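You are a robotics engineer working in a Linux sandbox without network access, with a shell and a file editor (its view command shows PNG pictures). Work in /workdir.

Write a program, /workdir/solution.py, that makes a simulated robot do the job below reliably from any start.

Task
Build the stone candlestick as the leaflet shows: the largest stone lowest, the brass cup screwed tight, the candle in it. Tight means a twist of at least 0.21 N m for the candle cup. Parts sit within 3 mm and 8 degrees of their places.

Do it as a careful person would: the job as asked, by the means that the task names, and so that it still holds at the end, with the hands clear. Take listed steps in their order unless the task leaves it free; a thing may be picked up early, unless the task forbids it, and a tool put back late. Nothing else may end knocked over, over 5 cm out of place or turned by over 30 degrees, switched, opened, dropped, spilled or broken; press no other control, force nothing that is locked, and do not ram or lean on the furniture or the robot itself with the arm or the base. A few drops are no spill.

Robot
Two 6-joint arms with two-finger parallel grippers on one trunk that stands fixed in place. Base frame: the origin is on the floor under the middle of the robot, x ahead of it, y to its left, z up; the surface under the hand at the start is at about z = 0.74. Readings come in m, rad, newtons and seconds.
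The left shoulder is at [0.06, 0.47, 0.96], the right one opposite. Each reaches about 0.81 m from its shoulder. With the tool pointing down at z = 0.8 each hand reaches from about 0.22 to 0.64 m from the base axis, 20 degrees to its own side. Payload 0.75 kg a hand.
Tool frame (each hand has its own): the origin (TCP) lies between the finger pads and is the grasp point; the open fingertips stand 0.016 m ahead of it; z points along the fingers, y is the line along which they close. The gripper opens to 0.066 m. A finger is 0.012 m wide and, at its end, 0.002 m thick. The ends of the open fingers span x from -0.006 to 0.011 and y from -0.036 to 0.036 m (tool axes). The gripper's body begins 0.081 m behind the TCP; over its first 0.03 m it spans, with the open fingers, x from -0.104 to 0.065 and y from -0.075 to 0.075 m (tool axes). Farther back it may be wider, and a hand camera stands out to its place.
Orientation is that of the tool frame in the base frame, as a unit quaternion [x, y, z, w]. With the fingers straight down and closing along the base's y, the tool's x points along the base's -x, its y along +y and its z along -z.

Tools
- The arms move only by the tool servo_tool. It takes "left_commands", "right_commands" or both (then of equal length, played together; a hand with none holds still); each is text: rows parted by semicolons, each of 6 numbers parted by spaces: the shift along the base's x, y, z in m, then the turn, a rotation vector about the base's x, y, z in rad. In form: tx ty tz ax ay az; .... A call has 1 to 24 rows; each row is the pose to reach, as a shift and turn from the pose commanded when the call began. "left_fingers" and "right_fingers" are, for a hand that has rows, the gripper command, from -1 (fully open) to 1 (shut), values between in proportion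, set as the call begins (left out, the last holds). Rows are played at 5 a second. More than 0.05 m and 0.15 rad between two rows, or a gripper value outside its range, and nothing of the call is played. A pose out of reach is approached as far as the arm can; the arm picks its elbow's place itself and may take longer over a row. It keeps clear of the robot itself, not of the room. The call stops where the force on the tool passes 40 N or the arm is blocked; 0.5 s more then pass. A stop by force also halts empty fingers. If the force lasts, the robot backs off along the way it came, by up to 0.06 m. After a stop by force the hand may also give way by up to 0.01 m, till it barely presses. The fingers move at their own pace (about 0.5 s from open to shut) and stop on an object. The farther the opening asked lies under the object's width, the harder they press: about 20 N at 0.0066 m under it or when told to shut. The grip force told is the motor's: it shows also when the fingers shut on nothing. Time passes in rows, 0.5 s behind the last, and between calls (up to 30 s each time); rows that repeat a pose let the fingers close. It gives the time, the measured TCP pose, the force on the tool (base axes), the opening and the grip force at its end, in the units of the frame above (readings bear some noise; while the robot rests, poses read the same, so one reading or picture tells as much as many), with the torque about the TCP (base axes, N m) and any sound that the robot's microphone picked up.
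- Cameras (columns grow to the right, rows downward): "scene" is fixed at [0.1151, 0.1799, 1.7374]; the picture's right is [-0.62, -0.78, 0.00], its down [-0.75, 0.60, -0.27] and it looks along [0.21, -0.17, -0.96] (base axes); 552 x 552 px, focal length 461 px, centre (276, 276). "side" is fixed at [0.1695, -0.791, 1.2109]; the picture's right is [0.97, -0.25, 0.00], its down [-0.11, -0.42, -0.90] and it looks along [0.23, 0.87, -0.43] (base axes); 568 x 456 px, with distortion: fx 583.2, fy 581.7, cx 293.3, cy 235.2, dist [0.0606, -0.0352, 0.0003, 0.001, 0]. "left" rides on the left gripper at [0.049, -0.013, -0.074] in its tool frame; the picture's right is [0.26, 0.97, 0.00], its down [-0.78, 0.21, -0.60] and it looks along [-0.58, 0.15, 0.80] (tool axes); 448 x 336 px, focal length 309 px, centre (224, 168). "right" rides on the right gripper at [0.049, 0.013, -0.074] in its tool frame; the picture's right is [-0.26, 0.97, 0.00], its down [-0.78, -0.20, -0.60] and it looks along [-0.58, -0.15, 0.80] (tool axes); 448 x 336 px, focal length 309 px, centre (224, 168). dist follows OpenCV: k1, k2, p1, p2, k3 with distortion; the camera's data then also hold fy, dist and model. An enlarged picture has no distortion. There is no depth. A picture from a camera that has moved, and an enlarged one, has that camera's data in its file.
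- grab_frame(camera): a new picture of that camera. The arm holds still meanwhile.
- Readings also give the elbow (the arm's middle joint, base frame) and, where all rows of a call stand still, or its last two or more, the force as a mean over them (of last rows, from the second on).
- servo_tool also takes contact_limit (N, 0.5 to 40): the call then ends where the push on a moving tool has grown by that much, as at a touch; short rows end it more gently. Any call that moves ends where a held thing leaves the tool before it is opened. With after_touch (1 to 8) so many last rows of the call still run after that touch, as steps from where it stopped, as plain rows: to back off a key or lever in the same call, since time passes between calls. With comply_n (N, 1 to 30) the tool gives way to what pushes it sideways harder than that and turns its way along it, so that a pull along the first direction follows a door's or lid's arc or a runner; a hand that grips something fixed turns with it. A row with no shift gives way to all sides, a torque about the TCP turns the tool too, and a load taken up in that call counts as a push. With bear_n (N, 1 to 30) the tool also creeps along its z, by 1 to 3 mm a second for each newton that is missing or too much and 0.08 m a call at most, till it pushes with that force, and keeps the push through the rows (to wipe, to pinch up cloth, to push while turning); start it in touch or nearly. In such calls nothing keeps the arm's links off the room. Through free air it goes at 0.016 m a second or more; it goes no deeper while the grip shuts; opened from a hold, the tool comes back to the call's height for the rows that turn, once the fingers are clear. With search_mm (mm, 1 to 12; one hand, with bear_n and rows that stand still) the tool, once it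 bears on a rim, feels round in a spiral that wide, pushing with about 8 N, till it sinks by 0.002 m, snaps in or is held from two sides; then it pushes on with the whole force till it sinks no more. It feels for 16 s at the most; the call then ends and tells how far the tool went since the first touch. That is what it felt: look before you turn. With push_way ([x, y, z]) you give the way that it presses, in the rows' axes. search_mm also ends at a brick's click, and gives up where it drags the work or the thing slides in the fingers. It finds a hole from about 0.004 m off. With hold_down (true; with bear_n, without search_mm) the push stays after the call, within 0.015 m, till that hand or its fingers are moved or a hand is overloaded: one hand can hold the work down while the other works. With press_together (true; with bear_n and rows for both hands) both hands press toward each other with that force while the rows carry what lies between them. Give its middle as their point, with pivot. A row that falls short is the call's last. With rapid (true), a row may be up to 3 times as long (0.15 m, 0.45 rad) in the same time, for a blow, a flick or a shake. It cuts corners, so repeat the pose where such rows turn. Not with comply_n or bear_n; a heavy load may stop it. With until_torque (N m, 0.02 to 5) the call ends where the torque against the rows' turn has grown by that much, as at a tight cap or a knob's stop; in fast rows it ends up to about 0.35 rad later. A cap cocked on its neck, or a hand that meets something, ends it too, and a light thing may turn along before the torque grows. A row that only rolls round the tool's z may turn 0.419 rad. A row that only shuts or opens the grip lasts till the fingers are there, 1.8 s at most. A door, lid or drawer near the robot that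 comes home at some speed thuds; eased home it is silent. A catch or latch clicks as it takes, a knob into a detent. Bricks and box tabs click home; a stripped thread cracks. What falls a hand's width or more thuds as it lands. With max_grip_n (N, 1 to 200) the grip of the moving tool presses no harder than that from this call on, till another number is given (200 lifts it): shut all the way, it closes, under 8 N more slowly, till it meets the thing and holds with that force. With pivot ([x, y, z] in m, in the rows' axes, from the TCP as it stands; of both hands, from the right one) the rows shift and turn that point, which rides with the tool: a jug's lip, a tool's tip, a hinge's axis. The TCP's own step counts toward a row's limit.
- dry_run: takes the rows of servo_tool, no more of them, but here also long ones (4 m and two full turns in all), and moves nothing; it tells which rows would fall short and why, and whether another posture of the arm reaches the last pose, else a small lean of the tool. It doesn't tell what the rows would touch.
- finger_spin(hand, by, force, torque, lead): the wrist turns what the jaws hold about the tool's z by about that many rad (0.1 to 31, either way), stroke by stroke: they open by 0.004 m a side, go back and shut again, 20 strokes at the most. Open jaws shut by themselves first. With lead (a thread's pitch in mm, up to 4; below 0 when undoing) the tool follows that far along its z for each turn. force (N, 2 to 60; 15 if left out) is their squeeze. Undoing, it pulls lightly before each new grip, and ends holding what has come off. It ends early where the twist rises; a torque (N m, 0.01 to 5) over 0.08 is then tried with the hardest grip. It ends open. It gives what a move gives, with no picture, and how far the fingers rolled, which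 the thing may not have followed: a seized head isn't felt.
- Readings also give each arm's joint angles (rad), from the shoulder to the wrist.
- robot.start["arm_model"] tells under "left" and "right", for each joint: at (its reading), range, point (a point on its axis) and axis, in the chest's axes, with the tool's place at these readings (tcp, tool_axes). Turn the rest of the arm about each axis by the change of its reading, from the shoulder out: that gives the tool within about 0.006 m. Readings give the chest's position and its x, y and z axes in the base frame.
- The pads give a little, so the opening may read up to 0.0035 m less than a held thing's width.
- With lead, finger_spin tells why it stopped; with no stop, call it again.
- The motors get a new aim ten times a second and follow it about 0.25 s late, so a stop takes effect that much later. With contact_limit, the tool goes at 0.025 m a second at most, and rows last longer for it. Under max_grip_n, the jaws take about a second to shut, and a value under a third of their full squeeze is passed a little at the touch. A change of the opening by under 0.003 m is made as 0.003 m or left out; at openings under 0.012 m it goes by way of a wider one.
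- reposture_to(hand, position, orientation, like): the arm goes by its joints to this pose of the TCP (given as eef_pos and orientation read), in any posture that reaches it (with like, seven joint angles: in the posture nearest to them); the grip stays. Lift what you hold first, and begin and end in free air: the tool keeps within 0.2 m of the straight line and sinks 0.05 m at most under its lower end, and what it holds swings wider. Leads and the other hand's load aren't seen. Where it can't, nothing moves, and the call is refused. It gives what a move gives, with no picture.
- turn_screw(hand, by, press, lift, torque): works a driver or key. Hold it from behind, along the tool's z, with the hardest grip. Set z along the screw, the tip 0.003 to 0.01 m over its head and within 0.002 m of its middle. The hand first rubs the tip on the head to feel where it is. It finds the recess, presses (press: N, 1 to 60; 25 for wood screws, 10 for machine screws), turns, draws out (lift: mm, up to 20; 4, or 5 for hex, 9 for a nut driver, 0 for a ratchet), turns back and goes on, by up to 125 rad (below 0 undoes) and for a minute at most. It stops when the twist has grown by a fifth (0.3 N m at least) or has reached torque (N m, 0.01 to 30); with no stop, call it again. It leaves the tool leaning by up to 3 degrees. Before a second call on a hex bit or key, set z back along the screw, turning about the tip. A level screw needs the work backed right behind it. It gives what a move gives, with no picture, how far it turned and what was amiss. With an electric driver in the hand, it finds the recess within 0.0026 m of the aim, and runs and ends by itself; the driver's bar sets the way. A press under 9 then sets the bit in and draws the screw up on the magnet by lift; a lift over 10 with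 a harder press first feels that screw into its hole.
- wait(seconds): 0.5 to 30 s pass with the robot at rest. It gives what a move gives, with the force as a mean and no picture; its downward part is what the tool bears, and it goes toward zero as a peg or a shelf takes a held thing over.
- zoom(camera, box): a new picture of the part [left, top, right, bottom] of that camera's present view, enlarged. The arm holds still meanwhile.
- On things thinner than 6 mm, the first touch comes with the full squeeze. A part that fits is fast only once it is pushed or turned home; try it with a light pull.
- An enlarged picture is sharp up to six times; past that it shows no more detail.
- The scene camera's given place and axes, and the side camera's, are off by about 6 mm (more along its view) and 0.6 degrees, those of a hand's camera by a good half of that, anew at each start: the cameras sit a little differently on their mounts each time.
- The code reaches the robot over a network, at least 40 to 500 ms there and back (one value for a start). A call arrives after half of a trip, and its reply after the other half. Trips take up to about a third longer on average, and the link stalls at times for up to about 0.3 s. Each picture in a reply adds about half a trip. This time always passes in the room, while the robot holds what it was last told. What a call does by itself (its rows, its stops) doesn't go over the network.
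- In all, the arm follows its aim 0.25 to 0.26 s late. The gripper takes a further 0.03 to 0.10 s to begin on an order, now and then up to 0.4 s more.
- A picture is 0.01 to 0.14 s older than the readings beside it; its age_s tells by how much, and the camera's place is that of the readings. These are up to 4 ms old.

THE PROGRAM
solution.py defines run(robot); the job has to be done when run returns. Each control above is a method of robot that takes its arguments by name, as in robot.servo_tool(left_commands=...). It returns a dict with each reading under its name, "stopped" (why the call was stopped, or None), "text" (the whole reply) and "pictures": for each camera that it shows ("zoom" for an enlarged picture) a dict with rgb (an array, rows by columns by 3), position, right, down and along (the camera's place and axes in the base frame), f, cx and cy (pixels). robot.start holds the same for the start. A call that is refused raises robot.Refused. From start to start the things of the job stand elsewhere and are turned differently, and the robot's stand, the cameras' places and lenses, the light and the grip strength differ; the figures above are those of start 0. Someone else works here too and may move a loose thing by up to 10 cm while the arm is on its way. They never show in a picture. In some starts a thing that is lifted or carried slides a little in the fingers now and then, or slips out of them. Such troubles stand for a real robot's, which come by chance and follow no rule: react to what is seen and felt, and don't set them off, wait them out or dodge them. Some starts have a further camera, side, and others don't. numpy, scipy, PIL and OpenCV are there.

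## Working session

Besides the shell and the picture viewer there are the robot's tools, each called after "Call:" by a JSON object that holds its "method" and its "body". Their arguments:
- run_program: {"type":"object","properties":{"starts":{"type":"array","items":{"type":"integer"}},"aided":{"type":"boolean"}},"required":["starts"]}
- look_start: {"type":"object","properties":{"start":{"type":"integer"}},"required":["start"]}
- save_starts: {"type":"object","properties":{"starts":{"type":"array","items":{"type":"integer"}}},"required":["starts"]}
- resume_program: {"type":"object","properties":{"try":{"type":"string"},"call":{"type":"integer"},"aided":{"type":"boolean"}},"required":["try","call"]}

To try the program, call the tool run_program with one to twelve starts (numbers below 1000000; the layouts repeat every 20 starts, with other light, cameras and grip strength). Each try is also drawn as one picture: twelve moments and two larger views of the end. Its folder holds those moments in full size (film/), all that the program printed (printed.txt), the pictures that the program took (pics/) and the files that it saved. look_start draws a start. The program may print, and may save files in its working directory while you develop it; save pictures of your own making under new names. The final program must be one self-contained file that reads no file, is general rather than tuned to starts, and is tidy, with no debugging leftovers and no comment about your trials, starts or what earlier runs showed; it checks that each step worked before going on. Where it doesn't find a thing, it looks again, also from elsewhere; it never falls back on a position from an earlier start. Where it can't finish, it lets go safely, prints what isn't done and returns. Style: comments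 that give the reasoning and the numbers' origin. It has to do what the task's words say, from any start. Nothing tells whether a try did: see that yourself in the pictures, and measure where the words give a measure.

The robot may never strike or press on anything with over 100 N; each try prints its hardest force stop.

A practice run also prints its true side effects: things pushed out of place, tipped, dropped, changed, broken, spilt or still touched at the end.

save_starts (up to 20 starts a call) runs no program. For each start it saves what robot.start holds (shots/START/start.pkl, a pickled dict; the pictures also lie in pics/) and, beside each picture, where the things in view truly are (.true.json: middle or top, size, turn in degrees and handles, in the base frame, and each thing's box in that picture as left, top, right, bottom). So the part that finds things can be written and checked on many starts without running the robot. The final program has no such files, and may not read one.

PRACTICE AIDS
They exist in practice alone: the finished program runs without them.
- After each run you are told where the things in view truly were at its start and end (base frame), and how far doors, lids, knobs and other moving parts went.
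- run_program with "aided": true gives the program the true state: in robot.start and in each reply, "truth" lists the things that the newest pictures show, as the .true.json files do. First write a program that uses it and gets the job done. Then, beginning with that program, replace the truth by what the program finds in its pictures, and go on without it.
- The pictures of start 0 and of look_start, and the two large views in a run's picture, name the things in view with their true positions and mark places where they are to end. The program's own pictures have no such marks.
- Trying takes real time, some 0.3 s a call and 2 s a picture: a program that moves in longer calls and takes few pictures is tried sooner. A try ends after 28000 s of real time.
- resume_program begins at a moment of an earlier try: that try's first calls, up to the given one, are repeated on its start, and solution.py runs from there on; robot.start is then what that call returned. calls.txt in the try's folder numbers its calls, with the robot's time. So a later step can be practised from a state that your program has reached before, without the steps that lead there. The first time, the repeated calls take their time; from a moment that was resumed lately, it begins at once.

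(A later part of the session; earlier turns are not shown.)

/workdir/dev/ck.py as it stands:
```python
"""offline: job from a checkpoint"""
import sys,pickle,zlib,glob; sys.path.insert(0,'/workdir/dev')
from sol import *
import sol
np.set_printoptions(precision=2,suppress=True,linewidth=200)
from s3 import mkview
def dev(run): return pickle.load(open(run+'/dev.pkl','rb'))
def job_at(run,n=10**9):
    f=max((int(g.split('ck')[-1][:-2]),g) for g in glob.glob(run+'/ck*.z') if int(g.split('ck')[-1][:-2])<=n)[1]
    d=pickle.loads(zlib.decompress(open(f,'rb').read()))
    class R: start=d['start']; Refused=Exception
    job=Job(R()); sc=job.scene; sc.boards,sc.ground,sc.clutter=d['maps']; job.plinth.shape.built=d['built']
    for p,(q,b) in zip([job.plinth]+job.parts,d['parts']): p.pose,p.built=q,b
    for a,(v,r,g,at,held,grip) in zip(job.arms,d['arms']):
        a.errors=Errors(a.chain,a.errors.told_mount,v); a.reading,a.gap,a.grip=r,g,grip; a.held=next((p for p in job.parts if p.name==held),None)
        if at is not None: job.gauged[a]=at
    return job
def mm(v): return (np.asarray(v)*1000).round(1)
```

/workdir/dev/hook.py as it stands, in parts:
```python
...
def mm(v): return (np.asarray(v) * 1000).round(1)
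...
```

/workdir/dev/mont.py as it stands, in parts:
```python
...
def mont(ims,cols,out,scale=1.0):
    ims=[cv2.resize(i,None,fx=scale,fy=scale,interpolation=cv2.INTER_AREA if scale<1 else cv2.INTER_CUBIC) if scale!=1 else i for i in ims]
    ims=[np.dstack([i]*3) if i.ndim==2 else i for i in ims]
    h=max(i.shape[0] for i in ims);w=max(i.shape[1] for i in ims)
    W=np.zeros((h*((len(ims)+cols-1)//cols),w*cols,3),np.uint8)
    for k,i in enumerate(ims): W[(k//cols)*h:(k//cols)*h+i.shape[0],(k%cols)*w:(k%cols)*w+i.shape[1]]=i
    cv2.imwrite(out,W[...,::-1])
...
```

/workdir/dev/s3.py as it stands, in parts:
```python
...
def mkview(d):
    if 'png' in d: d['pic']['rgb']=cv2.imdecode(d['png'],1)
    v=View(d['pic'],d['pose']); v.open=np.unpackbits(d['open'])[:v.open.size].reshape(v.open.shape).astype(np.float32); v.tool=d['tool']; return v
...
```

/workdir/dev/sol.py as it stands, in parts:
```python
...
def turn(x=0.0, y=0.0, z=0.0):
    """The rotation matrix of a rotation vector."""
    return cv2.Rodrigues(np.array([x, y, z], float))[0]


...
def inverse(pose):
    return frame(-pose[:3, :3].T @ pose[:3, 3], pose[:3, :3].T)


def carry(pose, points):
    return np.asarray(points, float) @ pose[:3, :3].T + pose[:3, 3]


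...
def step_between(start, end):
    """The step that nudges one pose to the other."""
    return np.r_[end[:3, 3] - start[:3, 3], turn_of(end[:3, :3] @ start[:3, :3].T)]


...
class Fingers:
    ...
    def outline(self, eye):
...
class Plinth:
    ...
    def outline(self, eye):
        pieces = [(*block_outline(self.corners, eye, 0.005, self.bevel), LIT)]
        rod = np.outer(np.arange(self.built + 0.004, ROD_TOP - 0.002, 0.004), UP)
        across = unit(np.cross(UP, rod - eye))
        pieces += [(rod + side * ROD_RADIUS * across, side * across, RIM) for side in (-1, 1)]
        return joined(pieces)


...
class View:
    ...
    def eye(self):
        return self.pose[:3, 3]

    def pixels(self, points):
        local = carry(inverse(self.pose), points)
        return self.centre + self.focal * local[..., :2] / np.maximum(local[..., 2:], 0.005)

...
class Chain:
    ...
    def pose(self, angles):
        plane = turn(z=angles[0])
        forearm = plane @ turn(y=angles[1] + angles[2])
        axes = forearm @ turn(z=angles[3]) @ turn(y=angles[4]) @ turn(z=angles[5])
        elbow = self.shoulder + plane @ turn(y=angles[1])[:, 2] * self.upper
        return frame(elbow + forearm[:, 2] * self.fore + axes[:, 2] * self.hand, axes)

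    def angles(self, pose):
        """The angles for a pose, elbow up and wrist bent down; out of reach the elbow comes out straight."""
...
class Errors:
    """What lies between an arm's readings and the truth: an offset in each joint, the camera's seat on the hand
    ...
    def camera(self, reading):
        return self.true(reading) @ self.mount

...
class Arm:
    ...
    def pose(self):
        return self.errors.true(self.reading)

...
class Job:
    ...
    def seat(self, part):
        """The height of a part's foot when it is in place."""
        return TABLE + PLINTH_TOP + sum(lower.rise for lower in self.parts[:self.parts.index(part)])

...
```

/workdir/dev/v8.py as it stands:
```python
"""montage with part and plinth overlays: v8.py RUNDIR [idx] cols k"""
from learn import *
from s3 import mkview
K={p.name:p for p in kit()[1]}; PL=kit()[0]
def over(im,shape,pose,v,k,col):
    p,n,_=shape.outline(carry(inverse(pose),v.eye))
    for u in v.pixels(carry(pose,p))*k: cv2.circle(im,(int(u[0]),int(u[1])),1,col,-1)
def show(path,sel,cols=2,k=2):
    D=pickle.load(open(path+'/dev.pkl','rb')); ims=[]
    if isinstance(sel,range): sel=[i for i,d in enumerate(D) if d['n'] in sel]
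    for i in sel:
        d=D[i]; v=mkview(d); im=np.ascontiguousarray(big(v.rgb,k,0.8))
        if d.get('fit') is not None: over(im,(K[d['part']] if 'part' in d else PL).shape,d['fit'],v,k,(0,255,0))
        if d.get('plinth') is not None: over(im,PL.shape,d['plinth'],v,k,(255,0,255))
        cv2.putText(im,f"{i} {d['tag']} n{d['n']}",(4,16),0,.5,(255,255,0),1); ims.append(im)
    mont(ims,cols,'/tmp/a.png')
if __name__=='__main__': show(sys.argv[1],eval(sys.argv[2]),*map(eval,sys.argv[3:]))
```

```bash
cd /workdir && cat > dev/g2.py <<'E'
from ck import *
G=pickle.load(open('dev/gauges.pkl','rb'))
def W(fit): return np.linalg.cholesky(np.linalg.inv(fit.spread+np.diag([0.0002]*3+[0.001]*3)**2)).T
def torques(ch,a):
    # gravity moments about each joint (arbitrary masses)
    pl=turn(z=a[0]); fo=pl@turn(y=a[1]+a[2]); r3=fo@turn(z=a[3]); r4=r3@turn(y=a[4]); ax=r4@turn(z=a[5])
    el=ch.shoulder+pl@turn(y=a[1])[:,2]*ch.upper; wr=el+fo[:,2]*ch.fore; com=wr+ax@[-.01,0,.09]
    M=[((ch.shoulder+el)/2,.8),((el+wr)/2,.7),(com,.7)]; g=np.array([0,0,-9.8])
    def t(p,axis,k): return sum(np.cross(c-p,m*g)@axis for c,m in M[k:])
    return np.array([0,t(ch.shoulder,pl[:,1],0),t(el,pl[:,1],1),t(wr,fo[:,2],2),t(wr,r3[:,1],2),t(wr,ax[:,2],2)])
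def solve(g,feat,sd):
    ch=g['chain']; T=[(rd,ch.angles(rd),inverse(cam)@f.pose,W(f)) for rd,cam,f in g['S']]; T=[(*t,feat(ch,t[1])) for t in T]; fw=W(g['fingers']); n=len(sd)
    def res(x):
        v=x[:17]*Errors.usual; e=Errors(ch,g['mount'],v); y=x[17:]*sd
        R=[fw@step_between(e.mount@inverse(g['mount'])@g['fingers'].pose,np.eye(4))]
        for rd,a,seen,w,F in T:
            cam=e.seat@ch.pose(a+v[:6]+F@y)@inverse(ch.pose(a))@rd@e.mount; R.append(w@step_between(cam@seen,g['plinth']))
        return np.concatenate(R+[x])
    r=least_squares(res,np.zeros(17+n)); return 2*r.cost,r.x
I=np.eye(6)
if __name__=='__main__':
  models={'base':(lambda c,a:np.zeros((6,0)),[])}
  for j in range(1,6):
    models[f'tau{j}']=(lambda c,a,j=j:I[:,j:j+1]*torques(c,a)[j],[[0,.01,.02,.05,.05,.2][j]])
  for j in (3,4,5): models[f'sgn{j}']=(lambda c,a,j=j:I[:,j:j+1]*np.tanh(torques(c,a)[j]/.03),[.02])
  for j in range(6): models[f'gain{j}']=(lambda c,a,j=j:I[:,j:j+1]*a[j],[.02])
  for k,(f,sd) in models.items():
    R=[solve(g,f,np.array(sd)) for g in G]; c=np.array([r[0] for r in R]); y=np.array([r[1][17:]*sd for r in R])
    print(k,c.mean().round(1),np.median(c).round(1),c.max().round(),(y.mean(0)*1000).round(1),(y.std(0)*1000).round(1),flush=True)
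E
time python3 dev/g2.py
```

```text
base 908.8 58.9 31255.0 [] []
tau1 902.4 58.7 31203.0 [0.2] [0.7]
tau2 906.2 56.8 31249.0 [-1.8] [4.]
tau3 873.3 55.5 29969.0 [-5.2] [16.2]
tau4 887.8 57.8 30551.0 [-4.1] [17.4]
tau5 891.3 56.4 30606.0 [-5.7] [154.]
sgn3 819.8 57.8 27822.0 [-1.3] [4.9]
sgn4 900.9 57.1 31056.0 [0.] [1.4]
sgn5 897.3 56.4 30847.0 [-0.5] [4.7]
gain0 884.0 58.2 30400.0 [-1.5] [6.5]
gain1 902.3 58.5 31206.0 [0.9] [3.]
gain2 901.9 55.7 31184.0 [-0.8] [2.2]
gain3 874.0 56.0 29994.0 [2.4] [8.4]
gain4 887.4 58.3 30540.0 [1.3] [5.5]
gain5 852.7 57.1 29081.0 [0.6] [5.6]
real	2m23.194s
user	2m23.303s
sys	0m0.048s
```

```bash
cd /workdir && cat > dev/g3.py <<'E'
from g2 import *
allr=[]
for g in G:
    c,x=solve(g,lambda c,a:np.zeros((6,0)),np.zeros(0)); e=Errors(g['chain'],g['mount'],x*Errors.usual); rows=[]
    for rd,cam,f in g['S']:
        d=step_between(e.camera(rd)@inverse(cam)@f.pose,g['plinth']); A=cam[:3,:3]
        rows.append(np.r_[d[:3]@A*1000,np.degrees(d[3:]@A),np.sqrt(np.diag(A.T@f.spread[:3,:3]@A))*1000,np.degrees(np.sqrt(np.diag(A.T@f.spread[3:,3:]@A))),f.match])
    if c<150: allr+=rows
    if g['s'] in(5,12) and c>60: print(g['s'],g['side'],round(c),'prior',(x**2).sum().round(),x.round(1)); print(np.array(rows))
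allr=np.array(allr); print('rms',np.sqrt((allr**2).mean(0)),'mean',allr.mean(0))
E
python3 dev/g3.py
```

```text
5 left 152 prior 14.0 [-0.7  0.5 -0.2  2.  -0.8  0.2  1.6  0.5 -1.2 -0.7 -0.4 -0.3 -0.7 -0.7 -0.5 -1.4 -0.4]
[[ 0.03 -0.11  0.54 -0.54 -0.22 -0.07  0.07  0.07  0.4   0.18  0.11  0.07  0.95]
 [ 0.17 -0.08 -0.49 -0.03 -0.01  0.08  0.08  0.07  0.48  0.16  0.15  0.08  0.92]
 [-0.29  0.1   0.23 -0.03 -0.6  -0.13  0.08  0.08  0.37  0.35  0.19  0.09  0.8 ]
 [ 0.21 -0.08  0.08  0.27  0.51  0.24  0.07  0.07  0.34  0.16  0.15  0.07  0.8 ]
 [-0.06  0.   -1.56  0.87  0.41 -0.02  0.08  0.08  0.46  0.21  0.14  0.07  0.93]
 [ 0.07 -0.02  0.34 -0.32 -0.16 -0.12  0.07  0.08  0.29  0.23  0.32  0.08  0.81]]
5 right 97 prior 17.0 [-0.5  0.4  0.1  0.7 -0.6 -1.3  2.   0.5 -0.7  0.8  0.1  0.3 -0.3 -0.5 -0.1  2.7 -1.1]
[[ 0.09 -0.16 -0.04 -0.02  0.08  0.05  0.07  0.08  0.43  0.17  0.12  0.07  0.94]
 [-0.06  0.2   0.72 -0.46 -0.13 -0.    0.09  0.08  0.5   0.4   0.14  0.08  0.94]
 [ 0.02 -0.09  0.9  -0.14 -0.59 -0.11  0.07  0.07  0.4   0.13  0.14  0.07  0.95]
 [ 0.05 -0.03  0.3   0.21  0.63  0.1   0.08  0.08  0.42  0.18  0.31  0.09  0.91]
 [ 0.08  0.17  0.1  -0.42  0.02 -0.09  0.07  0.07  0.31  0.21  0.07  0.07  0.81]
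 [-0.01 -0.16 -0.33  0.05  0.07  0.04  0.07  0.07  0.41  0.18  0.18  0.07  0.94]]
12 left 77 prior 10.0 [-0.1 -0.   0.2 -0.2  0.2  0.6  0.1  0.6  0.1  0.3 -0.6 -0.8  0.3  0.2 -0.6 -2.7 -0.1]
[[ 0.19  0.13  0.38  0.17 -0.5  -0.15  0.07  0.08  0.39  0.19  0.23  0.08  0.89]
 [ 0.15  0.15  0.48 -0.08  0.01  0.08  0.07  0.07  0.38  0.15  0.1   0.07  0.93]
 [-0.07 -0.01 -0.36  0.3   0.15 -0.02  0.08  0.07  0.44  0.16  0.18  0.07  0.86]
 [-0.24 -0.05  0.24 -0.05 -0.02  0.01  0.08  0.07  0.43  0.15  0.11  0.07  0.96]
 [-0.04  0.16 -0.06  0.13  0.07 -0.    0.07  0.07  0.4   0.22  0.16  0.08  0.83]
 [ 0.03  0.08 -0.25  0.31  0.11  0.07  0.07  0.07  0.4   0.18  0.15  0.07  0.89]]
12 right 935 prior 97.0 [-1.1  0.5 -0.5  1.7 -1.3  0.3 -1.6 -1.1  1.3 -0.4 -0.2  0.8 -0.4 -0.   0.7 -5.8 -7.1]
[[ 0.64 -0.32  0.76 -1.69 -0.08  0.2   0.09  0.09  0.41  0.19  0.13  0.07  0.87]
 [ 0.07  0.3  -0.04 -1.16  0.83  0.01  0.07  0.1   0.4   0.21  0.13  0.07  0.86]
 [-0.    0.15  0.93  0.49 -1.42 -0.4   0.07  0.1   0.33  0.17  0.33  0.1   0.69]
 [ 0.37  0.    0.82 -1.17 -1.23 -0.03  0.08  0.08  0.38  0.25  0.35  0.1   0.73]
 [-0.21 -0.04 -0.92  1.35  0.13  0.1   0.07  0.07  0.38  0.17  0.08  0.07  0.94]
 [-0.02 -0.08 -0.12  0.97 -0.21  0.15  0.07  0.07  0.32  0.13  0.14  0.07  0.94]]
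rms [0.16 0.17 0.47 0.19 0.17 0.06 0.07 0.07 0.39 0.19 0.17 0.07 0.92] mean [ 0.   -0.02  0.05 -0.01  0.   -0.    0.07  0.07  0.38  0.19  0.16  0.07  0.92]
```

```bash
cd /workdir && cat > dev/g4.py <<'E'
from g2 import *
U=Errors.usual.copy()
for g in G:
    Errors.usual=U; c0,_=solve(g,lambda c,a:np.zeros((6,0)),np.zeros(0))
    Errors.usual=np.r_[U[:15],.02,.02]; c,x=solve(g,lambda c,a:np.zeros((6,0)),np.zeros(0)); v=x*Errors.usual
    print(g['s'],g['side'][0],round(c0),round(c),'tilt',np.degrees(v[15:]).round(2),'seat',mm(v[12:15]),'j',np.degrees(v[:6]).round(1),'ptilt',g['tp'].get('tilt'))
E
python3 dev/g4.py
```

```text
0 r 29 27 tilt [ 0.16 -0.19] seat [-24.4  -8.1  -0.7] j [-0.1  0.5 -0.3 -1.4 -1.  -0.3] ptilt 0
0 l 68 68 tilt [-0.17 -0.05] seat [-22.  -12.4  -2. ] j [-0.8  0.4 -0.6  2.6 -0.5  1.6] ptilt 0
0 l 61 59 tilt [-0.37  0.02] seat [-20.5 -10.8  -3.5] j [-0.8  0.5 -0.7  2.6 -0.4  1.6] ptilt 0
0 r 56 50 tilt [ 0.39 -0.42] seat [-25.1  -8.1  -2.7] j [-0.1  0.7 -0.2 -1.4 -1.  -0.2] ptilt 0
1 l 42 37 tilt [-0.51 -0.2 ] seat [ 0.2 -1.3 -1.3] j [ 0.5  0.5 -0.2 -1.1  0.2 -0.9] ptilt 0
1 l 23 20 tilt [-0.29 -0.21] seat [-1.5 -2.6 -2.2] j [ 0.7  0.3 -0.2 -1.1  0.2 -0.7] ptilt 0
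1 r 66 54 tilt [0.65 0.21] seat [ 4.2 -3.4 -1.8] j [-0.4  0.1  0.1  0.8  0.5 -2.3] ptilt 0
2 r 57 51 tilt [ 0.63 -0.02] seat [37.7 -0.4 -4.7] j [-0.4  0.2 -0.5  4.2  2.9  2.5] ptilt 0
2 l 42 40 tilt [-0.26  0.12] seat [11.7  4.1 -5.2] j [ 1.4 -0.4 -0.2 -1.2 -0.2  1.4] ptilt 0
2 l 33 30 tilt [-0.35 -0.17] seat [ 9.   3.2 -3.7] j [ 1.5  0.1 -0.2 -1.2 -0.2  1.4] ptilt 0
2 r 79 67 tilt [ 0.72 -0.32] seat [35.9 -3.1 -4.1] j [-0.2  0.6 -0.8  4.3  2.9  2.7] ptilt 0
3 l 61 60 tilt [0.15 0.12] seat [ 7.4 -4.6 -2.9] j [ 1.4 -0.3 -0.6 -2.7  0.8  4.8] ptilt 0
3 l 308 287 tilt [-0.48 -0.86] seat [ 9.2 -3.  -0.3] j [ 1.1  1.1 -0.7 -2.8  0.5  4.4] ptilt 0
3 r 65 56 tilt [0.35 0.42] seat [16.2 -9.  -0.5] j [ 0.6 -0.1 -0.3  0.8 -1.1  2.2] ptilt 0
4 l 40 32 tilt [-0.09 -0.62] seat [ 2.5  2.7 -2. ] j [-0.2  0.4  0.3  0.1 -0.9 -3.8] ptilt 0
4 l 68 55 tilt [-0.2  -0.72] seat [ 4.9  3.2 -4.2] j [-0.4  0.3  0.3  0.1 -0.9 -3.9] ptilt 0
4 r 783 778 tilt [-0.37 -0.2 ] seat [3.2 0.8 5. ] j [ 0.3  0.4  0.   0.8 -1.5  0.6] ptilt 0
5 l 53 53 tilt [-0.15 -0.09] seat [ -9.6 -12.7  -2.1] j [-1.5  0.3 -0.2  5.9 -1.1 -0. ] ptilt 0
5 l 152 148 tilt [-0.46 -0.15] seat [-14.2 -14.3  -2.8] j [-1.   0.6 -0.2  5.9 -1.2  0.5] ptilt 0
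5 r 97 84 tilt [ 0.75 -0.33] seat [ -6.3 -10.7  -1.1] j [-0.8  0.6  0.1  2.1 -1.  -2.6] ptilt 0
6 r 28 28 tilt [0.17 0.05] seat [-3.7 -3.1 -1.2] j [ 0.9 -0.2  0.4 -1.5 -0.7 -2.5] ptilt 0
6 l 56 51 tilt [-0.22  0.35] seat [-16.1  -7.2  -2.2] j [ 0.7 -0.2 -0.3  0.8 -1.5  0.6] ptilt 0
6 r 56 49 tilt [0.54 0.02] seat [-0.8 -5.  -1. ] j [ 1.   0.3  0.3 -1.6 -0.7 -2.5] ptilt 0
7 l 31255 29862 tilt [ 0.53 -7.42] seat [99.4 86.  54.8] j [-13.   10.6  -1.2  -4.8  -6.7 -11.1] ptilt 0
7 l 90 57 tilt [-0.55 -1.19] seat [-19.   -3.9  -2.4] j [ 1.   1.2  0.1 -0.7 -1.5 -0.2] ptilt 0
7 l 51 27 tilt [-0.46 -0.95] seat [-19.4  -4.4  -3.9] j [ 1.2  0.7  0.2 -0.7 -1.5  0. ] ptilt 0
7 r 77 72 tilt [0.51 0.06] seat [ 3.3 -7.2 -1.8] j [-0.4  0.5 -0.5  2.8  2.7 -2. ] ptilt 0
8 l 45 45 tilt [0.08 0.12] seat [ 1.1 -6.9 -3.3] j [-0.6  0.  -0.6  1.9  2.6  4.4] ptilt 0
8 l 56 53 tilt [-0.34 -0.1 ] seat [ 2.8 -6.5 -1.6] j [-0.7  0.8 -0.7  1.9  2.6  4.2] ptilt 0
8 r 39 32 tilt [0.44 0.27] seat [-6.  -5.7 -1. ] j [-0.1  0.1 -0.2  0.1 -0.7  1.5] ptilt 0
9 l 91 87 tilt [-0.39 -0.19] seat [-18.7  -3.1  -3.4] j [ 1.7  0.2 -0.1 -3.5  0.9  0.9] ptilt 0
9 r 57 43 tilt [ 0.55 -0.69] seat [-15.8  -3.1  -0.7] j [ 0.1  1.   0.1 -0.7 -0.1 -1.1] ptilt 0
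9 l 840 776 tilt [ 1.79 -0.06] seat [-10.2  -2.4   4.4] j [ 0.9 -1.   0.  -3.5  1.  -0.1] ptilt 0
9 r 118 100 tilt [ 0.49 -0.8 ] seat [-13.6  -3.2  -0.3] j [ 0.1  1.1  0.  -0.6 -0.1 -1. ] ptilt 0
10 l 46 45 tilt [-0.02 -0.24] seat [ -2.4 -22.1  -3.2] j [-0.7  0.   0.   1.7  1.2 -1.2] ptilt 0
10 l 176 172 tilt [-0.45  0.01] seat [ -4.  -23.5  -0.5] j [-0.4  0.5  0.1  1.7  1.  -0.8] ptilt 0
10 r 38 29 tilt [ 0.16 -0.62] seat [-12.8 -18.6  -0.8] j [ 0.5  0.6  0.2 -2.3 -1.   0.9] ptilt 0
12 l 77 61 tilt [-0.99 -0.26] seat [ 5.9  3.4 -3.5] j [-0.   0.6  0.1 -0.7  0.2  1.2] ptilt 0
12 l 40 35 tilt [-0.39  0.2 ] seat [11.   3.5 -1.2] j [-0.4  0.   0.  -0.7  0.4  0.9] ptilt 0
12 r 935 838 tilt [-1.31 -1.34] seat [-7.3 -1.   3.5] j [-1.5  0.1 -0.5  5.3 -2.   0.8] ptilt 0
```

```bash
cd /workdir && python3 - <<'E'
import sys; sys.path.insert(0,'dev')
from v8 import *
G=pickle.load(open('dev/gauges.pkl','rb')); ims=[]
for s,k,gi in ((12,2,-1),(5,1,18)):
    D=[d for d in pickle.load(open(f'runs/019_start{s}/dev.pkl','rb')) if d['tag']=='gauge'][6*k:6*k+6]; g=G[gi]; print(g['s'],g['side'])
    for d,(rd,cam,f) in zip(D,g['S']):
        v=mkview(d); im=np.ascontiguousarray(big(v.rgb,1,0.7)); p,n,_=PL.shape.outline(carry(inverse(f.pose),v.eye))
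        for u in v.pixels(carry(f.pose,p)): im[int(np.clip(u[1],0,335)),int(np.clip(u[0],0,447))]=(255,0,255)
        ims.append(im)
mont(ims,4,'/tmp/a.png')
E
```

```text
12 right
5 left
```

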